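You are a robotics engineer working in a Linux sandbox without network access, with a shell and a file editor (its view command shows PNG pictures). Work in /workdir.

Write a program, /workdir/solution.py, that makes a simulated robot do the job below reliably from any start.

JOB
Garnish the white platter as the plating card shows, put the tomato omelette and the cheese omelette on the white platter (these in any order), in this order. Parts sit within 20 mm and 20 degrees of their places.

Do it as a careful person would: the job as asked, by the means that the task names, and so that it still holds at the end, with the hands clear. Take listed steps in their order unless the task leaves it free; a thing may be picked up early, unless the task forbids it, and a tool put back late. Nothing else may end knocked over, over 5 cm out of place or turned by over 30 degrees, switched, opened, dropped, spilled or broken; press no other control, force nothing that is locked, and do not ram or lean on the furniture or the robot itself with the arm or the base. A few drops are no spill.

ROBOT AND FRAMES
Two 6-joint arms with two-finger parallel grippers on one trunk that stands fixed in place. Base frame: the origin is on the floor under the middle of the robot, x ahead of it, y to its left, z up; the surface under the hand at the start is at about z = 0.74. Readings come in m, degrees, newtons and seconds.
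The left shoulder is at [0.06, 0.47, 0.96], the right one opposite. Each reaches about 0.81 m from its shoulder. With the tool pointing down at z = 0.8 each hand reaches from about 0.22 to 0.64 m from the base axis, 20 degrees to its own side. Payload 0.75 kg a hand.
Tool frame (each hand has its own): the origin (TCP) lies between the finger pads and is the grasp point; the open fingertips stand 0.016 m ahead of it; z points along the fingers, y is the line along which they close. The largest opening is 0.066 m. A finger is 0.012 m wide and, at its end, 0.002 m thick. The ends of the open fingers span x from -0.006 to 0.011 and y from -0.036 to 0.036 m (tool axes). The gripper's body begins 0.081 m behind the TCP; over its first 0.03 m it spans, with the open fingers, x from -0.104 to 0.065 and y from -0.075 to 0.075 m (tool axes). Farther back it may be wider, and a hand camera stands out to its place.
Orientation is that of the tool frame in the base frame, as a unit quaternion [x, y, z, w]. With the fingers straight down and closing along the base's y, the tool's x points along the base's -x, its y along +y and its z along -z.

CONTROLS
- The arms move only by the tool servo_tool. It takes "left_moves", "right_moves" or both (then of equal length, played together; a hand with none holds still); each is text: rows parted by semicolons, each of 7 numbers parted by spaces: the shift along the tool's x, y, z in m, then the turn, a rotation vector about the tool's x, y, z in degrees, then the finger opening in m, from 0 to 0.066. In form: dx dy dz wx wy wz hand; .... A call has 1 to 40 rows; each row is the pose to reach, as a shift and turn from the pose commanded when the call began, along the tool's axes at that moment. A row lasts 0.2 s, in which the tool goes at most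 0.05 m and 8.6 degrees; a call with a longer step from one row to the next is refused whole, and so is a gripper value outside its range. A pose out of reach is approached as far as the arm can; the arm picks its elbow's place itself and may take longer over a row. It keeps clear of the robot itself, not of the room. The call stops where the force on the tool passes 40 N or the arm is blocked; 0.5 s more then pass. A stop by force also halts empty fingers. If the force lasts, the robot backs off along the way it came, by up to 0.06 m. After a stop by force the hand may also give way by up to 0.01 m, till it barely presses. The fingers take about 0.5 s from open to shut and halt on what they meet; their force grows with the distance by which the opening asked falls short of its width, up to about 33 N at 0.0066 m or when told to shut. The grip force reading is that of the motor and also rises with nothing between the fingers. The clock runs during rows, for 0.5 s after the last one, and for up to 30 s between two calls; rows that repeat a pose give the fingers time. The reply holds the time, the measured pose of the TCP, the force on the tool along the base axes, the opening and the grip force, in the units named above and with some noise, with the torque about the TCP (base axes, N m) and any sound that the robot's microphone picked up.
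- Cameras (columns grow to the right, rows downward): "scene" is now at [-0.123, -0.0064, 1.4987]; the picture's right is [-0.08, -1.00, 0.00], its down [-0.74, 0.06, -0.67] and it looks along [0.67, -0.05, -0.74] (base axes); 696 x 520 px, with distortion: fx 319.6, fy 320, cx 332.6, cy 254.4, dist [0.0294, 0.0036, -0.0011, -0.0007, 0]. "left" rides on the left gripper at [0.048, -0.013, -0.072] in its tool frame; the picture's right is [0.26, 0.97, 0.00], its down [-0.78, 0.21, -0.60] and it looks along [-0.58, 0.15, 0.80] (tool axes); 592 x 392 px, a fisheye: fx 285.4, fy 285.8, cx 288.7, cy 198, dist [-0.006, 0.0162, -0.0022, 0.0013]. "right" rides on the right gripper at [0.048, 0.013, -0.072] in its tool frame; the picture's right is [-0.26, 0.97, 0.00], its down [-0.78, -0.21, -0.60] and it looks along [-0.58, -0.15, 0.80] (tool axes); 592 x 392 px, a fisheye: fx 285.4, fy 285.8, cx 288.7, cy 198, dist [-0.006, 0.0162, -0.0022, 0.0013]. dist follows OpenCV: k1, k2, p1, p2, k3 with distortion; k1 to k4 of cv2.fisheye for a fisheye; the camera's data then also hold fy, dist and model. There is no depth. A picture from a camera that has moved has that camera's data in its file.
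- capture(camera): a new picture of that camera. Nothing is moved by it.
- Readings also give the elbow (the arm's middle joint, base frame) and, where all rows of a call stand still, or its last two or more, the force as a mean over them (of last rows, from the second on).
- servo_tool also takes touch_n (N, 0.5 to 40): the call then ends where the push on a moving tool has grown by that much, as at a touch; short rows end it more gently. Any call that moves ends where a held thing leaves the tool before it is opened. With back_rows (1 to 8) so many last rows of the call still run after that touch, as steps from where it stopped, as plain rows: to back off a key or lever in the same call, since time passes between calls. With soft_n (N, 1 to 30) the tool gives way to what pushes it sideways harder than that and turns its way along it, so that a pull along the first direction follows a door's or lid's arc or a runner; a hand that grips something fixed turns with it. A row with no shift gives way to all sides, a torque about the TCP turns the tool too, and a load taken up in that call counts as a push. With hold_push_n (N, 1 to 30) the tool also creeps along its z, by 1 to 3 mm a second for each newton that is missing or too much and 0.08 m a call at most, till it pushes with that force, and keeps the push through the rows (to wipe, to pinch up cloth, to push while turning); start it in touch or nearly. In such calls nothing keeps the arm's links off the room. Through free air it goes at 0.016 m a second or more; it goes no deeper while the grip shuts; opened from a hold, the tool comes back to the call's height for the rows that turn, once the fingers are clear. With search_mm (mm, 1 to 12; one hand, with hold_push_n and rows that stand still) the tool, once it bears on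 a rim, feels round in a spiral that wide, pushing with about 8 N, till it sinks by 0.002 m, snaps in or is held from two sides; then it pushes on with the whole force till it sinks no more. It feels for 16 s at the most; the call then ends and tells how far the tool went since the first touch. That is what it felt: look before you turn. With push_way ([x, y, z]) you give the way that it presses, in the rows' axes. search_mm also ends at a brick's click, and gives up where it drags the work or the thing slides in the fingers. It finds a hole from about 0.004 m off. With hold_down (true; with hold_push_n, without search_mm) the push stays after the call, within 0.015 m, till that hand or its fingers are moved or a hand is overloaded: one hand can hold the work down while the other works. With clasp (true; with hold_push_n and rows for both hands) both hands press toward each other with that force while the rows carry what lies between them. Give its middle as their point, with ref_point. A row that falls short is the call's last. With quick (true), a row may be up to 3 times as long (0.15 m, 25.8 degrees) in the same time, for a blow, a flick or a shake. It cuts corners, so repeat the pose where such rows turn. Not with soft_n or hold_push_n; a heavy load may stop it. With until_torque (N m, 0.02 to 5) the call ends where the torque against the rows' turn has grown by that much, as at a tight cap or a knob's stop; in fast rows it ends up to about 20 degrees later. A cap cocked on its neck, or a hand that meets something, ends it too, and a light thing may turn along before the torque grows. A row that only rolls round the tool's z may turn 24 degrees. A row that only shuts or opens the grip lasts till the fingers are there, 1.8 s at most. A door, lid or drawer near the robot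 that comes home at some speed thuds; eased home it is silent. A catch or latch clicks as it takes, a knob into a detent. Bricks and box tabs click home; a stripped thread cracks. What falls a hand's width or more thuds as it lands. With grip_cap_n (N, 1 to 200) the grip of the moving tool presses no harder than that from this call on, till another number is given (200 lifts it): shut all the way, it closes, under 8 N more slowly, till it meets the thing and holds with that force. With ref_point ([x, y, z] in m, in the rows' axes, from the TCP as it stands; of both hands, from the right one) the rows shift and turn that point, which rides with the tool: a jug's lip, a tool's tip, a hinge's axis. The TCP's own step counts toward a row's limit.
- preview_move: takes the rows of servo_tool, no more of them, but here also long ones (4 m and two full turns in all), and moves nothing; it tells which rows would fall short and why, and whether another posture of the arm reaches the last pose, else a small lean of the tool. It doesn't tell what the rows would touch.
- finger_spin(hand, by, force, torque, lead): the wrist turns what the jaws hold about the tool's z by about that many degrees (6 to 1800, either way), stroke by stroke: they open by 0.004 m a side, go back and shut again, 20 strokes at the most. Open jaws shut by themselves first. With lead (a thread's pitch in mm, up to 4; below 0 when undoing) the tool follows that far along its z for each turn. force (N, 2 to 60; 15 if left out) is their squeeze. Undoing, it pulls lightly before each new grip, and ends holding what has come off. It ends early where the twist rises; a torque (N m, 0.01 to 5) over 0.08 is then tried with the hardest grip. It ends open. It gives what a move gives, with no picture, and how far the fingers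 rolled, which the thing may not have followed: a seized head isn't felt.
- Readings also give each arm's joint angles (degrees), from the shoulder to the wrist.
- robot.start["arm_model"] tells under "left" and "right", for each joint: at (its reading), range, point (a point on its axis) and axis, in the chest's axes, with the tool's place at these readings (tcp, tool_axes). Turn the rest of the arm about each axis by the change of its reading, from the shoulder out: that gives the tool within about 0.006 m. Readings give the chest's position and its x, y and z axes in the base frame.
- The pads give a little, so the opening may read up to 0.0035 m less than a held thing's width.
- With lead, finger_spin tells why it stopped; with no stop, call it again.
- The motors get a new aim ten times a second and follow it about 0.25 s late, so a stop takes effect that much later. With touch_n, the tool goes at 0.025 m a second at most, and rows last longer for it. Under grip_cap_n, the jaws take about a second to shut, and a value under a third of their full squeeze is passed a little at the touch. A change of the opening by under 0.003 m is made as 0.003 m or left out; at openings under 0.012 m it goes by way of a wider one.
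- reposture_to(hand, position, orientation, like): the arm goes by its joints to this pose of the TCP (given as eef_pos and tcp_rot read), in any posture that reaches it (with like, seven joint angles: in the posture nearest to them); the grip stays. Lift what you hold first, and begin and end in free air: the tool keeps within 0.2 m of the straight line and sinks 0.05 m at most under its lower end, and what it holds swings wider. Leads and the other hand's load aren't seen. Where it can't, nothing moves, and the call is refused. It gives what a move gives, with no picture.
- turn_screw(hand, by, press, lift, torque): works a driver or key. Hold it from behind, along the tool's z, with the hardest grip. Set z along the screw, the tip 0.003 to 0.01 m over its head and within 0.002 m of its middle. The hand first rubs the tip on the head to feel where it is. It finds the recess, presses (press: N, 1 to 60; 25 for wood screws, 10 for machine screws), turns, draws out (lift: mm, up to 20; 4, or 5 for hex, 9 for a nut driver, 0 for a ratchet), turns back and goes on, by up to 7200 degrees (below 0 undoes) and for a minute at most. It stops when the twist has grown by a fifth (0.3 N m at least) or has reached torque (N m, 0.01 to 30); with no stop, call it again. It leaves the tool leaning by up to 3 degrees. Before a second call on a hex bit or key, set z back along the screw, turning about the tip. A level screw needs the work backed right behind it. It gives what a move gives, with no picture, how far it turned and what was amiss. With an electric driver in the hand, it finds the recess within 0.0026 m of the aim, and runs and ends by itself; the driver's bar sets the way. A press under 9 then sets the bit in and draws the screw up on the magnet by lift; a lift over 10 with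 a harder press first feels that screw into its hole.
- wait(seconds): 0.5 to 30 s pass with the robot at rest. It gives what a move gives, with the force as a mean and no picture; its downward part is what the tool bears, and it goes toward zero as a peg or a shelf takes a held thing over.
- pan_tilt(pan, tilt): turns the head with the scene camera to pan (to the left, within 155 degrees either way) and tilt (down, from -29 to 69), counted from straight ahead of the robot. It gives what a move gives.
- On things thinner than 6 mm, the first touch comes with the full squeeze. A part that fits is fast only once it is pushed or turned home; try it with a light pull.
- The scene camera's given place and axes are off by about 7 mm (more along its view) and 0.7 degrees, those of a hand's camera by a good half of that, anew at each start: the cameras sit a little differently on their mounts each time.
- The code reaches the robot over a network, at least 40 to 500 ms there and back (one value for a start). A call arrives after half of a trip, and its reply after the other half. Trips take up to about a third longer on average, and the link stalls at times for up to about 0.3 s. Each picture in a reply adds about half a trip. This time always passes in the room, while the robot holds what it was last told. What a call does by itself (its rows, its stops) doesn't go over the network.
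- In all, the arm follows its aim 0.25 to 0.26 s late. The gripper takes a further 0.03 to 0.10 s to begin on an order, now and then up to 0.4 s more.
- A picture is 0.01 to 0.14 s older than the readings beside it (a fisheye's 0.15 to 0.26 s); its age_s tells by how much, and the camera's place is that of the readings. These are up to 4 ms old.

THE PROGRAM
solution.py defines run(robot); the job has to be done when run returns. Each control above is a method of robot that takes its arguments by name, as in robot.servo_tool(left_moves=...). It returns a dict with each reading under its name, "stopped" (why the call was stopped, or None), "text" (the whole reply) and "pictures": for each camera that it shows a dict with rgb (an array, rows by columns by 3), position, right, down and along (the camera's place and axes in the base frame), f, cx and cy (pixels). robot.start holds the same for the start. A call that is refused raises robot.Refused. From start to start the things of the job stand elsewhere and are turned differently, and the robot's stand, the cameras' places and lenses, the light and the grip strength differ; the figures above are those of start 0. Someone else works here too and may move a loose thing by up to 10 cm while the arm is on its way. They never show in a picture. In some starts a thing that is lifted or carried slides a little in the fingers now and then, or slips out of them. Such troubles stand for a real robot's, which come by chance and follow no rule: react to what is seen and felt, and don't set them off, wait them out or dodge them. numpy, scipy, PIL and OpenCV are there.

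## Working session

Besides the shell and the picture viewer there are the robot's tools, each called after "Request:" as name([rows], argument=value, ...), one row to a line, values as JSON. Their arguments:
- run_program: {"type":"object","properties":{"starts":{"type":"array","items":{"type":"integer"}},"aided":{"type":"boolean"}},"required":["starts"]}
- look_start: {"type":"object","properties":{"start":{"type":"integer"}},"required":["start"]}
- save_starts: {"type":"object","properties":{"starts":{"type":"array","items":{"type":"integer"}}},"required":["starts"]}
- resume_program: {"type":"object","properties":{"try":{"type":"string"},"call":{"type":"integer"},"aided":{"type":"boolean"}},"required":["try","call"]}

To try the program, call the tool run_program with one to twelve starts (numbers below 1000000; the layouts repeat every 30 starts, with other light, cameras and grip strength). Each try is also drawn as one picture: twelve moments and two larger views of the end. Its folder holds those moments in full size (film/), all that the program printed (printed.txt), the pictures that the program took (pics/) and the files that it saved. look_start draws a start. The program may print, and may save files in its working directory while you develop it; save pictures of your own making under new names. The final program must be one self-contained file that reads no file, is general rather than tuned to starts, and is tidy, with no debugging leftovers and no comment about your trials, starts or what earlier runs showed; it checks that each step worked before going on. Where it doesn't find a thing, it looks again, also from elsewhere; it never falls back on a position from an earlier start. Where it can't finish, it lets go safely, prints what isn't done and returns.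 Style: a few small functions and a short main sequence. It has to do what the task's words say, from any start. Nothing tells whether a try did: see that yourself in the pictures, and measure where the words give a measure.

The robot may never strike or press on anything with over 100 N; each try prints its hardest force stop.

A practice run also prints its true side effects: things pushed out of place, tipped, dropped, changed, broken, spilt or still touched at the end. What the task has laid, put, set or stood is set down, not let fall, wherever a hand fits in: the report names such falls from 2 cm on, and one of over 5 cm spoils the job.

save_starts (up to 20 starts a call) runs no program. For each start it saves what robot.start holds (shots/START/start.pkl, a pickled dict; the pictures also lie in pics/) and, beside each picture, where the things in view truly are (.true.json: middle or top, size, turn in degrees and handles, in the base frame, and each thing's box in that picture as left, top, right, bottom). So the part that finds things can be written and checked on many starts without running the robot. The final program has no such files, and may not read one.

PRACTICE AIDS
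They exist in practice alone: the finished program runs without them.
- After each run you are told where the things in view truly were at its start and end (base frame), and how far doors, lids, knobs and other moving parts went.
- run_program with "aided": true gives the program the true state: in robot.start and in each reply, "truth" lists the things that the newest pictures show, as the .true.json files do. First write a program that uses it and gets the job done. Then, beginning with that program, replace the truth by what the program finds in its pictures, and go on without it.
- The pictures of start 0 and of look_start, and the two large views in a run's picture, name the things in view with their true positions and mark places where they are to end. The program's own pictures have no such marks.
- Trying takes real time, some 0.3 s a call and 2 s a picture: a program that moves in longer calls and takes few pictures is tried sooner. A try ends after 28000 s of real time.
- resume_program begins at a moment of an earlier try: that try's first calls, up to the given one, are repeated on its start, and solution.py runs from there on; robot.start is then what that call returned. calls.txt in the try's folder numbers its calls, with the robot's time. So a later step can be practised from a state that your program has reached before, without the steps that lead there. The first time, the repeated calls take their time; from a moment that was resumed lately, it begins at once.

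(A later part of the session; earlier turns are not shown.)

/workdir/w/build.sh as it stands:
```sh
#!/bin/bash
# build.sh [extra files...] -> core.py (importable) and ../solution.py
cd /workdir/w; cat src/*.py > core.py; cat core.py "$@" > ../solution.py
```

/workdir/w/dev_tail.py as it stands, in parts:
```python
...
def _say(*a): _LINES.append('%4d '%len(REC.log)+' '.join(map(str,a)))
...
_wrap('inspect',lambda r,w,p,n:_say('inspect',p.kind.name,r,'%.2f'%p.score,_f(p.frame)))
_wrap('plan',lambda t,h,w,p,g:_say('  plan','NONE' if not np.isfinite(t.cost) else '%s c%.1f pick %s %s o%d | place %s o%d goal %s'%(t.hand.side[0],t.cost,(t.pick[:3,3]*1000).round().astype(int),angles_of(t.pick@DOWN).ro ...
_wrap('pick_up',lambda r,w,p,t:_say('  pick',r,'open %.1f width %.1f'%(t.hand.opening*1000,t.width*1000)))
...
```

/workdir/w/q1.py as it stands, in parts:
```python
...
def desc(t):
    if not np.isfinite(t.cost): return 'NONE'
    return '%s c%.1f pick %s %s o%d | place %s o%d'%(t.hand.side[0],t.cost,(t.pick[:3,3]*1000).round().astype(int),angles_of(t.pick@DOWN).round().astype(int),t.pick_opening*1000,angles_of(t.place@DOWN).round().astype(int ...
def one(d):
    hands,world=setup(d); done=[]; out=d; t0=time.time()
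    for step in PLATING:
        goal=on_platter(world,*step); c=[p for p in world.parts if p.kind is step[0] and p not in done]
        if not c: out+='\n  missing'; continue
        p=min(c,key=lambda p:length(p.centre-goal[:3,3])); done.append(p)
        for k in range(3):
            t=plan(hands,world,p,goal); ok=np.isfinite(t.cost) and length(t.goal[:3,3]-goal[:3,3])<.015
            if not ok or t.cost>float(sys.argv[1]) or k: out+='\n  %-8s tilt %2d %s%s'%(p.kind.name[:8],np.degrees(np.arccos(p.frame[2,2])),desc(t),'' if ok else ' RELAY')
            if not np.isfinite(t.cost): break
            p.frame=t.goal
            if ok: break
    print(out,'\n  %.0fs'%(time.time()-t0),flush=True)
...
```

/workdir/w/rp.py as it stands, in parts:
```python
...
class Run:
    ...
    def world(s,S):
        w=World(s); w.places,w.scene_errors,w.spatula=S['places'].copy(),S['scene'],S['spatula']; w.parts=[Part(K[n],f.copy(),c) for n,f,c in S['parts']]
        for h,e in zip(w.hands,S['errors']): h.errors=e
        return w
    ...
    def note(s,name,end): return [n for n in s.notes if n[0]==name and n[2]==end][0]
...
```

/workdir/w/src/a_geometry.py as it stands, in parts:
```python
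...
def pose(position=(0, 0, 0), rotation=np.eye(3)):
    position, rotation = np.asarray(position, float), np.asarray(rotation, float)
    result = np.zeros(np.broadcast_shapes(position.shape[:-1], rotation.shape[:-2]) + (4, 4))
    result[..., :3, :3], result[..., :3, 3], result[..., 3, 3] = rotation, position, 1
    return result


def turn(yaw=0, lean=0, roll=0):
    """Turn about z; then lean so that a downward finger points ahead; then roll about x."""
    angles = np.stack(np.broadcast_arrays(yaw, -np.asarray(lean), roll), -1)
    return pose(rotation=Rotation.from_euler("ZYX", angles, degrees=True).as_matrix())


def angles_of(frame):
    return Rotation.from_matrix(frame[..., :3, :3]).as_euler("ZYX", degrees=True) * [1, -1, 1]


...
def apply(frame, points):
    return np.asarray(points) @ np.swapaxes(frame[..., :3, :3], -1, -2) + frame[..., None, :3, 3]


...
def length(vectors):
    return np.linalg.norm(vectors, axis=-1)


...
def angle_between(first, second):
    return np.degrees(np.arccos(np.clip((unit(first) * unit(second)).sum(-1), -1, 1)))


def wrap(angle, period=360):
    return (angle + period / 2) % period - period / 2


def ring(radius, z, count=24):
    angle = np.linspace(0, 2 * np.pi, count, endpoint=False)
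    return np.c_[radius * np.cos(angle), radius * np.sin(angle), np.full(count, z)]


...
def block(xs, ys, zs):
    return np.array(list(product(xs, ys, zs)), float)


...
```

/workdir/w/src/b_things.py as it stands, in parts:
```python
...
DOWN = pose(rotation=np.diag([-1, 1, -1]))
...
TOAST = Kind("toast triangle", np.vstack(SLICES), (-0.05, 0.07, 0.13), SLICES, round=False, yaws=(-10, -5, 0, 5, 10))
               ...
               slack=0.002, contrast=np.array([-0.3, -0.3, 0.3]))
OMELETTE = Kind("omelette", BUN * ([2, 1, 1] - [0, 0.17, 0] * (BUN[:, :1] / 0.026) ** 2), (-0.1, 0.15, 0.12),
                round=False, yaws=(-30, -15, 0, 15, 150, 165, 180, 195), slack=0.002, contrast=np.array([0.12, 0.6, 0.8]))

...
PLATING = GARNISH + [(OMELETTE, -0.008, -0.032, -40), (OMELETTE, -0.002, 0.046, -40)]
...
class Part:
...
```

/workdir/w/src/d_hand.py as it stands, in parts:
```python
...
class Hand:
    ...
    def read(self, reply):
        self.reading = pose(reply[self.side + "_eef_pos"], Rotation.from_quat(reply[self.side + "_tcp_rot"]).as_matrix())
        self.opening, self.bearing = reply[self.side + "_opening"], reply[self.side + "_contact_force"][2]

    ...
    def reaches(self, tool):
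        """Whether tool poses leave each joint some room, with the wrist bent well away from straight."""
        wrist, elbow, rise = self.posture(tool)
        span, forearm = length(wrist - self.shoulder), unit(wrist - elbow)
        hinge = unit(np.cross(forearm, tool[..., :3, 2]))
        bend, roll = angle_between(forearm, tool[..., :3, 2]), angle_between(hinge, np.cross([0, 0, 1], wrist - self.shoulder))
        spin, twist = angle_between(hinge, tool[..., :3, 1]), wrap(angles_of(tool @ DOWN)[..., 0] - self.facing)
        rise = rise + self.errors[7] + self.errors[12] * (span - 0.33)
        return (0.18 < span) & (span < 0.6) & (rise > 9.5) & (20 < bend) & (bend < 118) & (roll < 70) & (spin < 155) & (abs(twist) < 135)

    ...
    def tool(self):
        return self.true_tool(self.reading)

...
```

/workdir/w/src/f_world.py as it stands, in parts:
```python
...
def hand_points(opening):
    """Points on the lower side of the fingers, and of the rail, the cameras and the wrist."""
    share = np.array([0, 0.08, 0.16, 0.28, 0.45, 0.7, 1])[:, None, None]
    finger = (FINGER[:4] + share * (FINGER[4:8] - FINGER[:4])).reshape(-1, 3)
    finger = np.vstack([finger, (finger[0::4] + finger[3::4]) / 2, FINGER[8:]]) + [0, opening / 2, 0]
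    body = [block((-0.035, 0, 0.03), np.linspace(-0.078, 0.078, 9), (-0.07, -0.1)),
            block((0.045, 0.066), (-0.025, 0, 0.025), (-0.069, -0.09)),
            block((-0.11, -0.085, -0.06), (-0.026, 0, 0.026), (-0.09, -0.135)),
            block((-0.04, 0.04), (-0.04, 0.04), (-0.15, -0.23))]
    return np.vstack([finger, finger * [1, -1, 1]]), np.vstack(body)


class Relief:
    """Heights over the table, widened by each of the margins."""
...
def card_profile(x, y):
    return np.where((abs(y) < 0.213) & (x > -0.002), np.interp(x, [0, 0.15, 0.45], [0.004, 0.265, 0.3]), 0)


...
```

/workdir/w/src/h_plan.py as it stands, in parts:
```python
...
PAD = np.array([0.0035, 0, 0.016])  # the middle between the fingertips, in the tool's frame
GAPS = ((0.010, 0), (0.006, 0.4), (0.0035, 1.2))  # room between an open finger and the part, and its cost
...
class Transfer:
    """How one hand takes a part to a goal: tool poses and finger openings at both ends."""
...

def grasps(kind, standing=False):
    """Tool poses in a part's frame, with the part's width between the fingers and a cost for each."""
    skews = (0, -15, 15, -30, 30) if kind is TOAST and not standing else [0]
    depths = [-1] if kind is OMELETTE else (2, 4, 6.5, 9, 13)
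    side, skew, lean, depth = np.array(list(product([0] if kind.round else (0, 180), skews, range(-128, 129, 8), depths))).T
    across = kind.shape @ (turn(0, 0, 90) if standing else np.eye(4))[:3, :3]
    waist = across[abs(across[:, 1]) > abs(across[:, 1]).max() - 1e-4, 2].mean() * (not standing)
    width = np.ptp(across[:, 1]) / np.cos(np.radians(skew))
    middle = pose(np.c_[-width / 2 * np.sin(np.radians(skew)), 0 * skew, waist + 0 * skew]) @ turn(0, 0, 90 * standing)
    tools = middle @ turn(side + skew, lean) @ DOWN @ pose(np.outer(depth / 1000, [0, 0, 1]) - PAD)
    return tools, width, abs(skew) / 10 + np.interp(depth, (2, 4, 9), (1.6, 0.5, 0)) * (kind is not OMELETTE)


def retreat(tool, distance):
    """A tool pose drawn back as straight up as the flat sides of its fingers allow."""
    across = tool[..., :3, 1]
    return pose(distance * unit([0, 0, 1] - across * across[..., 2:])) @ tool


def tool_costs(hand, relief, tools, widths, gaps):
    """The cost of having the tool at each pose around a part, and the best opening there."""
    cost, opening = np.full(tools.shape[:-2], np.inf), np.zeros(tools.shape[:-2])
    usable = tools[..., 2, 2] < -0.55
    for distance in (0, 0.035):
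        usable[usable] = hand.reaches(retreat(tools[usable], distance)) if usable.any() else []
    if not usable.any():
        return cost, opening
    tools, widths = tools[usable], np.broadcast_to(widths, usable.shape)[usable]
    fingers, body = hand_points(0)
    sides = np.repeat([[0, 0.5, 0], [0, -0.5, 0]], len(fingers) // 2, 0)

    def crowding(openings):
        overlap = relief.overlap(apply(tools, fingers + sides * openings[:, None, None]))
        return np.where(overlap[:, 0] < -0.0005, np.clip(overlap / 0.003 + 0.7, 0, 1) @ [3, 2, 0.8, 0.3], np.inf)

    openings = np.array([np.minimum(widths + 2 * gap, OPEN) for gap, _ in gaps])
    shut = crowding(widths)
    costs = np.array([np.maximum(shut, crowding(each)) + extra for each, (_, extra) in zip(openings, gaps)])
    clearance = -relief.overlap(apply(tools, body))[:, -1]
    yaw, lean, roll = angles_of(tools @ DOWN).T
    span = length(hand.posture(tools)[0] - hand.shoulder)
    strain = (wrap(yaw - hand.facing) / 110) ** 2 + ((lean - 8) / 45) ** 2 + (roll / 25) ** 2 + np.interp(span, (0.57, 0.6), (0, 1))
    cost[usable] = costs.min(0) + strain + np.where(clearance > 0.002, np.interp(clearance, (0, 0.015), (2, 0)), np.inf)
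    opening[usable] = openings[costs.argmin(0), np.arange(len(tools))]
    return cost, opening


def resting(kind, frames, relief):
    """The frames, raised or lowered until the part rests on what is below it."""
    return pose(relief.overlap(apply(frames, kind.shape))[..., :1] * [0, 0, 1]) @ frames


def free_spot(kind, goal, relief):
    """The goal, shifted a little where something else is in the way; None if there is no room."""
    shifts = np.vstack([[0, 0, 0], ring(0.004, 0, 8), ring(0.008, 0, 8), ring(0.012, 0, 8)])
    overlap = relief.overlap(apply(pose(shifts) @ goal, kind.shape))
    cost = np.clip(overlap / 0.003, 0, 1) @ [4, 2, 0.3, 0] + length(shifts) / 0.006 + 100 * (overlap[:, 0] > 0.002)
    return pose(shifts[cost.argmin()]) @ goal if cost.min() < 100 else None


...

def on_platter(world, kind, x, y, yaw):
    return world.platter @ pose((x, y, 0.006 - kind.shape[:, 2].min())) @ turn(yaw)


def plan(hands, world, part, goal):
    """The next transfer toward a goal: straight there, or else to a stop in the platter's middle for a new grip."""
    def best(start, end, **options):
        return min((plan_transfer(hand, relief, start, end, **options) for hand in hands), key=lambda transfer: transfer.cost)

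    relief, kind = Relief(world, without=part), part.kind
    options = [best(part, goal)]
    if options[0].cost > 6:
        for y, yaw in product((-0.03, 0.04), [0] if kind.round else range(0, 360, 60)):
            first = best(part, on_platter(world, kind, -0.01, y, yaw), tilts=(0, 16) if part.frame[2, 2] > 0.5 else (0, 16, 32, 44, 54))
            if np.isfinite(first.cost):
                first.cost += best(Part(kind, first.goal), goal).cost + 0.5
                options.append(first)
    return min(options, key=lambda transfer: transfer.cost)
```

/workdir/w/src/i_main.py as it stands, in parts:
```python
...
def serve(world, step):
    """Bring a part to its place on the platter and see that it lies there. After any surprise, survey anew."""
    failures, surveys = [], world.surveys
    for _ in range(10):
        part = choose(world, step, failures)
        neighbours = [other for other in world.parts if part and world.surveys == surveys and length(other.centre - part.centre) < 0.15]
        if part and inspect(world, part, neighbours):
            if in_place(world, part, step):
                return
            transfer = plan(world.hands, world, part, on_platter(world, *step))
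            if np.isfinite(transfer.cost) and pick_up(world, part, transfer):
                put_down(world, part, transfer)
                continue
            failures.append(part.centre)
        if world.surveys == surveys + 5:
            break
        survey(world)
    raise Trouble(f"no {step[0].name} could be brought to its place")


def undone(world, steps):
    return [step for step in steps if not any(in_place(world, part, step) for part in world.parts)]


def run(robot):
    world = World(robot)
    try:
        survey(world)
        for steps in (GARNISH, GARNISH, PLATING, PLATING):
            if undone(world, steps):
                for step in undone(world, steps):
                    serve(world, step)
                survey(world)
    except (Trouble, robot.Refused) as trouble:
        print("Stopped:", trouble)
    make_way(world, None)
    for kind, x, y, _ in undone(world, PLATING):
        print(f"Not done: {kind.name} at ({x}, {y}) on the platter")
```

```bash
cd /workdir/w; python3 - <<'E'
p='src/h_plan.py'; s=open(p).read()
a=s.index("def grasps("); b=s.index("def retreat(")
s=s[:a]+'''def grasps(kind, standing, thorough):
    """Tool poses in a part's frame, with the part's width between the fingers and a cost for each."""
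    skews = (0, -15, 15, -30, 30) if kind is TOAST and not standing else [0]
    depths = [-1] if kind is OMELETTE else (2, 4, 6.5, 9, 13)
    options = product([0] if kind.round else (0, 180), skews, range(-128, 129, 4 if thorough else 8), depths, (0, 4, 7)[:1 + 2 * (thorough and kind.round)])
    side, skew, lean, depth, short = np.array(list(options)).T
    upright = turn(0, 0, 90 * standing)
    across = kind.shape @ upright[:3, :3]
    waist = across[abs(across[:, 1]) > abs(across[:, 1]).max() - 1e-4, 2].mean() * (not standing)
    width = np.ptp(across[:, 1]) / np.cos(np.radians(skew))
    middle = pose(np.c_[-width / 2 * np.sin(np.radians(skew)) - short / 1000, 0 * skew, waist + 0 * skew])
    tools = middle @ upright @ turn(side + skew, lean) @ DOWN @ pose(np.outer(depth / 1000, [0, 0, 1]) - PAD)
    return tools, width, abs(skew) / 10 + short / 3 + np.interp(depth, (2, 4, 9), (1.6, 0.5, 0)) * (kind is not OMELETTE)


'''+s[b:]
s=s.replace("clearance = -relief.overlap(apply(tools, body))[:, -1]","clearance = -relief.overlap(apply(tools, body))[:, -2:]")
s=s.replace("np.where(clearance > 0.002, np.interp(clearance, (0, 0.015), (2, 0)), np.inf)","np.where(clearance[:, 0] > 0.002, np.interp(clearance[:, 1], (0, 0.015), (3, 0)), np.inf)")
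a=s.index("def free_spot("); b=s.index("def on_platter(")
s=s[:a]+'''def free_spots(kind, goal, relief):
    """The goal at each yaw allowed, shifted a little where something is in the way, and the cost of each."""
    shifts = np.vstack([[0, 0, 0], ring(0.004, 0, 8), ring(0.008, 0, 8), ring(0.011, 0, 8)])
    spots = pose(shifts) @ (goal @ turn(kind.yaws))[:, None]
    overlap = relief.overlap(apply(spots, kind.shape))
    cost = np.clip(overlap / 0.003, 0, 1) @ [4, 2, 0.3, 0] + length(shifts) / 0.006 + np.where(overlap[..., 0] > 0.002, np.inf, 0)
    return spots[np.arange(len(spots)), cost.argmin(1)], cost.min(1) + (np.abs(kind.yaws) / 7) ** 1.5 * (kind is TOAST)


def plan_transfer(hand, relief, part, goal, tilts, thorough):
    """The best way for a hand to take a part to a goal, where it may be let go tilted by one of these angles."""
    kind, tilts = part.kind, np.union1d(tilts, np.negative(tilts))
    standing = kind is TOAST and abs(part.frame[2, 2]) < 0.4
    tools, widths, cost = grasps(kind, standing, thorough)
    ways = block(range(0, 360 if kind.round else 1, 5 if thorough else 15), [0], [0] if standing else (-16, -8, 0, 8, 16))
    picks = (part.frame @ turn(*ways.T))[:, None] @ tools
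    pick_cost, pick_opening = tool_costs(hand, relief, picks, widths, [(0.0045, 0)] if kind is OMELETTE else GAPS)
    pick_cost += (ways[:, 2:] / 11) ** 2 + cost
    held = np.argsort(pick_cost.min(0))[:min(np.isfinite(pick_cost.min(0)).sum(), 200)]
    if not len(held):
        return Transfer(np.inf)
    spots, spot_cost = free_spots(kind, goal, relief)
    spot, lean, roll = np.array(list(product(range(len(spots)), [0] if standing else tilts, tilts if standing else (-8, 0, 8)))).T
    ends = spots[spot] @ turn(0, lean, roll)
    places = (ends if kind is OMELETTE else resting(kind, ends, relief))[:, None] @ tools[held]
    place_cost, place_opening = tool_costs(hand, relief, places, widths[held], ((0.005, 0), (0.003, 0.5)))
    place_cost += (spot_cost[spot] + abs(lean / 10) ** 1.5 + abs(roll / 8) ** 1.5)[:, None]
    total = pick_cost.min(0)[held] + place_cost.min(0)
    best = total.argmin()
    pick, place = (pick_cost[:, held[best]].argmin(), held[best]), (place_cost[:, best].argmin(), best)
    return Transfer(total[best], hand, spots[spot[place[0]]], picks[pick], places[place], widths[held[best]], pick_opening[pick], place_opening[place])


'''+s[b:]
a=s.index("def plan(")
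s=s[:a]+'''def plan(world, part, goal, thorough=False):
    """The next transfer toward a goal: straight there, or else to a stop in the platter's middle for a new grip."""
    def best(start, end, tilts=(0, 8, 16)):
        return cheapest(plan_transfer(hand, relief, start, end, tilts, thorough and start is part) for hand in world.hands)

    relief, kind = Relief(world, without=part), part.kind
    options = [best(part, goal)]
    if options[0].cost > 6:
        for y, yaw in product((-0.03, 0.04), [0] if kind.round else range(0, 360, 60)):
            first = best(part, on_platter(world, kind, -0.01, y, yaw), (0, 16) if part.frame[2, 2] > 0.5 else (0, 16, 32, 44, 54))
            if np.isfinite(first.cost):
                first.cost += best(Part(kind, first.goal), goal).cost + 0.5
                options.append(first)
    return cheapest(options) if thorough or np.isfinite(cheapest(options).cost) else plan(world, part, goal, True)
'''
s=s.replace("def grasps(","""def cheapest(transfers):
    return min(transfers, key=lambda transfer: transfer.cost)


def grasps(""")
open(p,'w').write(s)
p='src/i_main.py'; s=open(p).read()
s=s.replace("plan(world.hands, world, part,","plan(world, part,")
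open(p,'w').write(s)
p='src/f_world.py'; s=open(p).read()
s=s.replace("np.linspace(-0.078, 0.078, 9), (-0.07, -0.1))","np.linspace(-0.076, 0.076, 9), (-0.078, -0.105))").replace("abs(y) < 0.213) & (x > -0.002)","abs(y) < 0.211) & (x > -0.002)")
open(p,'w').write(s)
p='src/b_things.py'; s=open(p).read()
s=s.replace("BUN * ([2, 1, 1] - [0, 0.17, 0]","BUN * ([2, 0.94, 1] - [0, 0.15, 0]").replace("yaws=(-30, -15, 0, 15, 150, 165, 180, 195), slack=0.002","yaws=(-30, -15, 0, 15, 150, 165, 180, 195), slack=0.0027")
open(p,'w').write(s)
p='dev_tail.py'; s=open(p).read()
s=s.replace("lambda t,h,w,p,g:_say('  plan'","lambda t,w,p,g,*a:_say('  plan'+' thorough'*len(a)")
open(p,'w').write(s)
p='q1.py'; s=open(p).read()
s=s.replace("t=plan(hands,world,p,goal)","world.hands=hands; t=plan(world,p,goal)")
open(p,'w').write(s)
E
./build.sh dev_tail.py; cat > s4.py <<'E'
from rp import *
from q1 import desc
R=Run('013_start61')
for e in (43,94,136):
  n=R.note('inspect',e); w=R.world(n[4]); p=w.parts[n[5]]
  for k in (0,3):
    t=time.time(); r=plan(w,p,on_platter(w,*PLATING[k])); print(e,k,desc(r),r.goal[:3,3].round(3),'%.0fs'%(time.time()-t))
E
python3 s4.py; python3 q1.py 6 | grep -v 'omelette.*c[0-6]'
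```

```text
43 0 r c2.6 pick [ 333 -298  774] [-45  40   0] o63 | place [41 40  0] o53 [0.494 0.094 0.752] 0s
43 3 r c1.3 pick [ 335 -302  775] [-15  24   0] o63 | place [56 24  0] o53 [0.344 0.104 0.752] 0s
94 0 r c6.0 pick [ 771 -358  762] [23 48  0] o63 | place [26 48  0] o53 [0.494 0.096 0.752] 1s
94 3 r c6.4 pick [ 771 -358  762] [23 48  0] o63 | place [41 40  0] o53 [0.344 0.106 0.752] 3s
136 0 r c4.8 pick [ 302 -405  771] [ 16 -11   0] o63 | place [-109  -40    0] o53 [0.494 0.095 0.752] 0s
136 3 r c2.4 pick [ 300 -406  771] [16 -3  0] o63 | place [-79 -24   0] o53 [0.344 0.105 0.752] 0s
009_start37 
  4s
008_start34
  toast tr tilt 90 r c22.3 pick [ 571 -136  773] [86 16 -1] o34 | place [49 11 47] o24 RELAY
  toast tr tilt  0 r c3.2 pick [393 -93 764] [61 -8  0] o58 | place [-89 -16   0] o48 
  8s
009_start42 
  5s
009_start47 
  5s
009_start49 
  3s
008_start54
  toast tr tilt  0 r c8.9 pick [ 626 -381  772] [-9  8  0] o58 | place [-57   8   0] o48 RELAY
  toast tr tilt  0 r c6.8 pick [ 502 -103  766] [108  40   0] o59 | place [76 48  3] o49 
  11s
009_start51 
  5s
009_start59
  toast tr tilt  0 r c7.4 pick [ 694 -437  760] [54 24  0] o56 | place [57 17 -4] o54
  missing 
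  7s
009_start53 
  5s
009_start46 
  5s
009_start41 
  4s
009_start60
  toast tr tilt  0 r c7.4 pick [ 588 -321  772] [-100   16    0] o58 | place [89 32 -9] o48 
  7s
```

```bash
cd /workdir/w; python3 - <<'E'
p='src/d_hand.py'; s=open(p).read()
s=s.replace("""        spin, twist = angle_between(hinge, tool[..., :3, 1]), wrap(angles_of(tool @ DOWN)[..., 0] - self.facing)
""","""        twist = wrap(angles_of(tool @ DOWN)[..., 0] - self.facing)
        spin = wrap(np.degrees(np.arctan2((hinge * tool[..., :3, 0]).sum(-1), (hinge * tool[..., :3, 1]).sum(-1))) + twist) - twist
""").replace("(spin < 155)","(abs(spin) < 155)")
open(p,'w').write(s)
p='src/i_main.py'; s=open(p).read()
s=s.replace("""    for kind, x, y, _ in undone(world, PLATING):
        print(f"Not done: {kind.name} at ({x}, {y}) on the platter")""","""    missing = [step[0].name for step in undone(world, PLATING)]
    print("Not in place: " + ", ".join(missing) if missing else "The platter is ready.")""")
open(p,'w').write(s)
E
./build.sh dev_tail.py; cat > tr.sh <<'E'
#!/bin/bash
for d in "$@"; do echo "== $d"; grep -v settle /workdir/runs/$d/trace.txt | grep -B${B:-0} -E "False|neighbour|NONE|STOPPED|thorough|SURVEY ([0-9]|1[0-2]) " | cut -c1-${W:-125} | head -${N:-14}; done
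E
chmod +x tr.sh
```

```text
(no output)
```

Request:
run_program(starts=[61,60,64,66,68,69], aided=true)

```text
start 61: the program ran to its end; ended at 910 s after 505 calls; force stops 0; side effects: none; picture: runs/014_start61/film.png
truly, at the start (base frame, m): white platter middle [0.407, -0.017, 0.748], turned -94.0 degrees; tomato slice middle [0.33, -0.305, 0.758], turned -90.0 degrees; tomato slice middle [0.62, -0.516, 0.746], turned -179.0 degrees; tomato slice middle [0.29, -0.409, 0.756], turned 26.0 degrees; tomato slice middle [0.777, -0.362, 0.746], turned -126.0 degrees; grilled mushroom middle [0.304, -0.503, 0.75], turned -84.0 degrees; grilled mushroom middle [0.399, -0.238, 0.75], turned -33.0 degrees; grilled mushroom middle [0.362, -0.499, 0.75], turned -87.0 degrees; toast triangle middle [0.514, -0.533, 0.747], turned 137.0 degrees; toast triangle middle [0.582, -0.288, 0.759], turned -110.0 degrees; blue relish pot middle [0.471, -0.308, 0.765], turned -163.0 degrees; parsley tuft middle [0.4, -0.316, 0.763], turned 71.0 degrees; tomato omelette middle [0.455, 0.296, 0.787]; white platter top [0.407, -0.017, 0.746], turned -94.0 degrees; cheese omelette middle [0.455, 0.193, 0.788]; omelette iron lid middle [0.559, 0.245, 0.876], turned to 104.0 degrees (shut 0.0, open 104.0)
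truly, at the end (base frame, m): white platter middle [0.407, -0.017, 0.748], turned -94.0 degrees; tomato slice middle [0.492, 0.091, 0.752], turned -10.0 degrees; tomato slice middle [0.339, 0.101, 0.752], turned 161.0 degrees; tomato slice middle [0.443, 0.093, 0.752], turned -65.0 degrees; tomato slice middle [0.39, 0.098, 0.752], turned -111.0 degrees; grilled mushroom middle [0.319, -0.127, 0.756], turned -131.0 degrees; grilled mushroom middle [0.413, -0.134, 0.756], turned -83.0 degrees; grilled mushroom middle [0.365, -0.131, 0.756], turned -152.0 degrees; toast triangle middle [0.484, -0.063, 0.753], turned 85.0 degrees; toast triangle middle [0.488, 0.017, 0.753], turned 85.0 degrees; blue relish pot middle [0.469, -0.134, 0.759], turned -163.0 degrees; parsley tuft middle [0.321, -0.013, 0.757], turned 52.0 degrees; tomato omelette middle [0.411, 0.027, 0.757]; white platter top [0.407, -0.017, 0.746], turned -94.0 degrees; cheese omelette middle [0.396, -0.051, 0.758]; stoneware mixing bowl middle [0.42, 0.65, 0.945], turned 90.0 degrees
truly, parts that move: omelette iron lid turns from 0 (shut) to 104 (open) degrees: 104 at the start, 104 to 104 on the way, 104 at the end
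The platter is ready.
calls 505 {'survey': 3, 'pick_up': 13, 'put_down': 13} 615s

start 60: the program ran to its end; ended at 875 s after 503 calls; force stops 0; side effects: none; picture: runs/014_start60/film.png
truly, at the start (base frame, m): white platter middle [0.511, -0.075, 0.748], turned -88.0 degrees; tomato slice middle [0.403, -0.294, 0.758], turned 80.0 degrees; tomato slice middle [0.435, -0.541, 0.746], turned 120.0 degrees; tomato slice middle [0.507, -0.385, 0.758], turned 140.0 degrees; tomato slice middle [0.503, -0.307, 0.758], turned -70.0 degrees; grilled mushroom middle [0.498, -0.454, 0.762], turned 28.0 degrees; grilled mushroom middle [0.672, -0.418, 0.762], turned 164.0 degrees; grilled mushroom middle [0.64, -0.493, 0.755], turned -148.0 degrees; toast triangle middle [0.592, -0.321, 0.759], turned -100.0 degrees; toast triangle middle [0.418, -0.39, 0.759], turned -161.0 degrees; blue relish pot middle [0.715, -0.513, 0.753], turned 85.0 degrees; parsley tuft middle [0.775, -0.396, 0.751], turned -32.0 degrees; tomato omelette middle [0.555, 0.296, 0.787]; white platter top [0.511, -0.075, 0.746], turned -88.0 degrees; cheese omelette middle [0.555, 0.193, 0.788]; omelette iron lid middle [0.659, 0.245, 0.876], turned to 104.0 degrees (shut 0.0, open 104.0)
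truly, at the end (base frame, m): white platter middle [0.511, -0.076, 0.748], turned -88.0 degrees; tomato slice middle [0.533, 0.039, 0.752], turned 131.0 degrees; tomato slice middle [0.432, 0.035, 0.752], turned 135.0 degrees; tomato slice middle [0.483, 0.039, 0.752], turned 125.0 degrees; tomato slice middle [0.582, 0.041, 0.752], turned -113.0 degrees; grilled mushroom middle [0.53, -0.192, 0.756], turned 17.0 degrees; grilled mushroom middle [0.482, -0.192, 0.756], turned 175.0 degrees; grilled mushroom middle [0.437, -0.193, 0.756], turned -89.0 degrees; toast triangle middle [0.588, -0.033, 0.753], turned 83.0 degrees; toast triangle middle [0.591, -0.114, 0.753], turned 90.0 degrees; blue relish pot middle [0.586, -0.184, 0.759], turned 110.0 degrees; parsley tuft middle [0.426, -0.076, 0.757], turned -35.0 degrees; tomato omelette middle [0.505, -0.031, 0.757]; white platter top [0.511, -0.076, 0.746], turned -88.0 degrees; cheese omelette middle [0.504, -0.11, 0.758]; stoneware mixing bowl middle [0.52, 0.65, 0.945], turned 90.0 degrees
truly, parts that move: omelette iron lid turns from 0 (shut) to 104 (open) degrees: 104 at the start, 104 to 104 on the way, 104 at the end
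The platter is ready.
calls 503 {'survey': 3, 'pick_up': 13, 'put_down': 13} 610s

start 64: the program ran to its end; ended at 1106 s after 528 calls; force stops 0; side effects: none; picture: runs/014_start64/film.png
truly, at the start (base frame, m): white platter middle [0.398, -0.075, 0.748], turned -91.0 degrees; tomato slice middle [0.445, -0.355, 0.758], turned -118.0 degrees; tomato slice middle [0.377, -0.551, 0.746], turned 141.0 degrees; tomato slice middle [0.326, -0.365, 0.758], turned -83.0 degrees; tomato slice middle [0.471, -0.541, 0.746], turned -138.0 degrees; grilled mushroom middle [0.524, -0.429, 0.762], turned 105.0 degrees; grilled mushroom middle [0.374, -0.293, 0.762], turned 25.0 degrees; grilled mushroom middle [0.594, -0.234, 0.75], turned -101.0 degrees; toast triangle middle [0.513, -0.3, 0.759], turned 98.0 degrees; toast triangle middle [0.566, -0.148, 0.759], turned -96.0 degrees; blue relish pot middle [0.644, -0.476, 0.753], turned -13.0 degrees; parsley tuft middle [0.666, -0.396, 0.751], turned -87.0 degrees; tomato omelette middle [0.455, 0.296, 0.787]; white platter top [0.398, -0.075, 0.746], turned -91.0 degrees; cheese omelette middle [0.455, 0.193, 0.788]; green garnish board middle [0.455, -0.375, 0.746], turned -90.0 degrees
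truly, at the end (base frame, m): white platter middle [0.398, -0.074, 0.748], turned -90.0 degrees; tomato slice middle [0.474, 0.039, 0.752], turned -135.0 degrees; tomato slice middle [0.323, 0.039, 0.752], turned 140.0 degrees; tomato slice middle [0.425, 0.037, 0.752], turned -116.0 degrees; tomato slice middle [0.373, 0.038, 0.752], turned -129.0 degrees; grilled mushroom middle [0.32, -0.191, 0.756], turned 105.0 degrees; grilled mushroom middle [0.414, -0.192, 0.756], turned 29.0 degrees; grilled mushroom middle [0.366, -0.192, 0.756], turned -116.0 degrees; toast triangle middle [0.476, -0.116, 0.753], turned 89.0 degrees; toast triangle middle [0.476, -0.038, 0.753], turned -91.0 degrees; blue relish pot middle [0.47, -0.188, 0.759], turned 6.0 degrees; parsley tuft middle [0.313, -0.075, 0.757], turned -90.0 degrees; tomato omelette middle [0.395, -0.027, 0.757]; white platter top [0.398, -0.074, 0.746], turned -90.0 degrees; cheese omelette middle [0.388, -0.106, 0.758]; stoneware mixing bowl middle [0.42, 0.65, 0.945], turned 90.0 degrees
truly, parts that move: omelette iron lid turns from 0 (shut) to 104 (open) degrees: 104 at the start, 104 to 104 on the way, 104 at the end
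The platter is ready.
calls 528 {'survey': 3, 'pick_up': 14, 'put_down': 14} 716s

start 66: the program ran to its end; ended at 1031 s after 580 calls; force stops 0; side effects: none; picture: runs/014_start66/film.png
truly, at the start (base frame, m): white platter middle [0.407, -0.052, 0.748], turned -86.0 degrees; tomato slice middle [0.284, -0.282, 0.754], turned 174.0 degrees; tomato slice middle [0.289, -0.453, 0.756], turned 80.0 degrees; tomato slice middle [0.585, -0.526, 0.746], turned 119.0 degrees; tomato slice middle [0.448, -0.552, 0.746], turned 85.0 degrees; grilled mushroom middle [0.659, -0.454, 0.75], turned 156.0 degrees; grilled mushroom middle [0.592, -0.385, 0.762], turned -177.0 degrees; grilled mushroom middle [0.386, -0.383, 0.762], turned 75.0 degrees; toast triangle middle [0.355, -0.514, 0.747], turned 1.0 degrees; toast triangle middle [0.525, -0.319, 0.759], turned 18.0 degrees; blue relish pot middle [0.482, -0.434, 0.765], turned 92.0 degrees; parsley tuft middle [0.313, -0.36, 0.763], turned -103.0 degrees; tomato omelette middle [0.455, 0.296, 0.787]; white platter top [0.407, -0.052, 0.746], turned -86.0 degrees; cheese omelette middle [0.455, 0.193, 0.788]; omelette iron lid middle [0.559, 0.245, 0.876], turned to 104.0 degrees (shut 0.0, open 104.0)
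truly, at the end (base frame, m): white platter middle [0.407, -0.053, 0.748], turned -85.0 degrees; tomato slice middle [0.477, 0.07, 0.752], turned 72.0 degrees; tomato slice middle [0.426, 0.064, 0.752], turned -5.0 degrees; tomato slice middle [0.324, 0.056, 0.752], turned 60.0 degrees; tomato slice middle [0.375, 0.061, 0.752], turned 89.0 degrees; grilled mushroom middle [0.339, -0.174, 0.756], turned 178.0 degrees; grilled mushroom middle [0.385, -0.17, 0.756], turned -174.0 degrees; grilled mushroom middle [0.433, -0.167, 0.756], turned 93.0 degrees; toast triangle middle [0.49, -0.089, 0.753], turned 94.0 degrees; toast triangle middle [0.485, -0.005, 0.753], turned 93.0 degrees; blue relish pot middle [0.486, -0.158, 0.759], turned 94.0 degrees; parsley tuft middle [0.321, -0.059, 0.757], turned -122.0 degrees; tomato omelette middle [0.393, 0.003, 0.758]; white platter top [0.407, -0.053, 0.746], turned -85.0 degrees; cheese omelette middle [0.4, -0.083, 0.758]; stoneware mixing bowl middle [0.42, 0.65, 0.945], turned 90.0 degrees
truly, parts that move: omelette iron lid turns from 0 (shut) to 104 (open) degrees: 104 at the start, 104 to 104 on the way, 104 at the end
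The platter is ready.
calls 580 {'survey': 5, 'pick_up': 14, 'put_down': 14} 741s

start 68: the program ran to its end; ended at 1040 s after 601 calls; force stops 0; side effects: none; picture: runs/014_start68/film.png
truly, at the start (base frame, m): white platter middle [0.42, -0.051, 0.748], turned 90.0 degrees; tomato slice middle [0.315, -0.318, 0.758], turned -2.0 degrees; tomato slice middle [0.282, -0.418, 0.754], turned 132.0 degrees; tomato slice middle [0.358, -0.534, 0.746], turned 31.0 degrees; tomato slice middle [0.391, -0.344, 0.758], turned -5.0 degrees; grilled mushroom middle [0.538, -0.296, 0.762], turned -19.0 degrees; grilled mushroom middle [0.589, -0.52, 0.75], turned 102.0 degrees; grilled mushroom middle [0.387, -0.283, 0.762], turned 77.0 degrees; toast triangle middle [0.509, -0.364, 0.759], turned -155.0 degrees; toast triangle middle [0.657, -0.39, 0.747], turned -165.0 degrees; blue relish pot middle [0.489, -0.544, 0.753], turned -6.0 degrees; parsley tuft middle [0.657, -0.461, 0.751], turned 115.0 degrees; tomato omelette middle [0.455, 0.296, 0.787]; white platter top [0.42, -0.051, 0.746], turned 90.0 degrees; cheese omelette middle [0.455, 0.193, 0.788]; green garnish board middle [0.455, -0.375, 0.746], turned -90.0 degrees
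truly, at the end (base frame, m): white platter middle [0.419, -0.051, 0.748], turned 90.0 degrees; tomato slice middle [0.446, 0.063, 0.752], turned -22.0 degrees; tomato slice middle [0.396, 0.062, 0.752], turned 158.0 degrees; tomato slice middle [0.345, 0.063, 0.752], turned 18.0 degrees; tomato slice middle [0.495, 0.062, 0.752], turned -34.0 degrees; grilled mushroom middle [0.388, -0.168, 0.756], turned -15.0 degrees; grilled mushroom middle [0.34, -0.168, 0.756], turned 72.0 degrees; grilled mushroom middle [0.437, -0.167, 0.756], turned 77.0 degrees; toast triangle middle [0.503, -0.01, 0.753], turned 89.0 degrees; toast triangle middle [0.499, -0.093, 0.753], turned 90.0 degrees; blue relish pot middle [0.491, -0.162, 0.759], turned 3.0 degrees; parsley tuft middle [0.334, -0.053, 0.757], turned 115.0 degrees; tomato omelette middle [0.416, -0.005, 0.757]; white platter top [0.419, -0.051, 0.746], turned -90.0 degrees; cheese omelette middle [0.409, -0.083, 0.758]; stoneware mixing bowl middle [0.42, 0.65, 0.945], turned 90.0 degrees
truly, parts that move: omelette iron lid turns from 0 (shut) to 104 (open) degrees: 104 at the start, 104 to 104 on the way, 104 at the end
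The platter is ready.
calls 601 {'survey': 5, 'pick_up': 15, 'put_down': 14} 737s

start 69: the program ran to its end; ended at 1128 s after 585 calls; force stops 0; side effects: none; picture: runs/014_start69/film.png
truly, at the start (base frame, m): white platter middle [0.42, -0.07, 0.748], turned -90.0 degrees; tomato slice middle [0.446, -0.556, 0.746], turned 135.0 degrees; tomato slice middle [0.301, -0.268, 0.757], turned 8.0 degrees; tomato slice middle [0.335, -0.564, 0.746], turned -134.0 degrees; tomato slice middle [0.301, -0.356, 0.758], turned 122.0 degrees; grilled mushroom middle [0.607, -0.288, 0.762], turned 34.0 degrees; grilled mushroom middle [0.506, -0.273, 0.762], turned -41.0 degrees; grilled mushroom middle [0.611, -0.354, 0.762], turned 149.0 degrees; toast triangle middle [0.551, -0.531, 0.747], turned -73.0 degrees; toast triangle middle [0.651, -0.447, 0.751], turned -23.0 degrees; blue relish pot middle [0.547, -0.445, 0.765], turned -90.0 degrees; parsley tuft middle [0.495, -0.342, 0.763], turned -125.0 degrees; tomato omelette middle [0.455, 0.297, 0.787]; white platter top [0.42, -0.07, 0.746], turned -90.0 degrees; cheese omelette middle [0.455, 0.193, 0.788]; green garnish board middle [0.455, -0.375, 0.746], turned -90.0 degrees
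truly, at the end (base frame, m): white platter middle [0.42, -0.068, 0.748], turned -90.0 degrees; tomato slice middle [0.395, 0.043, 0.752], turned 152.0 degrees; tomato slice middle [0.496, 0.045, 0.752], turned -59.0 degrees; tomato slice middle [0.344, 0.042, 0.752], turned -151.0 degrees; tomato slice middle [0.448, 0.049, 0.752], turned -173.0 degrees; grilled mushroom middle [0.389, -0.187, 0.756], turned 43.0 degrees; grilled mushroom middle [0.435, -0.187, 0.756], turned -58.0 degrees; grilled mushroom middle [0.342, -0.185, 0.756], turned 157.0 degrees; toast triangle middle [0.5, -0.108, 0.753], turned 90.0 degrees; toast triangle middle [0.5, -0.032, 0.753], turned 89.0 degrees; blue relish pot middle [0.489, -0.183, 0.759], turned -93.0 degrees; parsley tuft middle [0.333, -0.069, 0.757], turned -140.0 degrees; tomato omelette middle [0.439, -0.013, 0.757]; white platter top [0.42, -0.068, 0.746], turned -90.0 degrees; cheese omelette middle [0.406, -0.105, 0.757]; stoneware mixing bowl middle [0.42, 0.65, 0.945], turned 90.0 degrees
truly, parts that move: omelette iron lid turns from 0 (shut) to 104 (open) degrees: 104 at the start, 104 to 104 on the way, 104 at the end
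The platter is ready.
calls 585 {'survey': 5, 'pick_up': 14, 'put_down': 13} 766s
```

```bash
cd /workdir/w; ls; wc -l src/*.py; cat tr.sh; ls ../runs | tail -20
```

```text
build.sh
c1.py
c2.py
c24.png
c3.py
c4.png
c4.py
calib.py
cam.py
card_pin.png
card_rect.png
core.py
dev_tail.py
e1.py
e2.py
e3.py
e4.py
e5.py
kin.py
lib0.py
m0.png
m1.png
montage.py
mounts.pkl
o1.py
o2.py
o3.py
o4.py
o5.py
o6.py
o7.py
o8.py
o9.py
p1.py
p2.py
p3.py
p4.py
p5.py
p6.py
p7.py
q1.py
r1.py
r2.py
resume.py
resume_tail.py
rp.py
runlog.py
s1.py
s2.py
s3.py
s4.py
src
tr.sh
truth.py
   89 src/a_geometry.py
   72 src/b_things.py
  126 src/c_view.py
  129 src/d_hand.py
   54 src/e_calibrate.py
  157 src/f_world.py
  154 src/g_find.py
  129 src/h_plan.py
  143 src/i_main.py
 1053 total
#!/bin/bash
for d in "$@"; do echo "== $d"; grep -v settle /workdir/runs/$d/trace.txt | grep -B${B:-0} -E "False|neighbour|NONE|STOPPED|thorough|SURVEY ([0-9]|1[0-2]) " | cut -c1-${W:-125} | head -${N:-14}; done
009_start46
009_start47
009_start49
009_start51
009_start53
009_start59
009_start60
010_start37
011_start37
012_start37
013_start61
013_start62
013_start63
013_start65
014_start60
014_start61
014_start64
014_start66
014_start68
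014_start69
```

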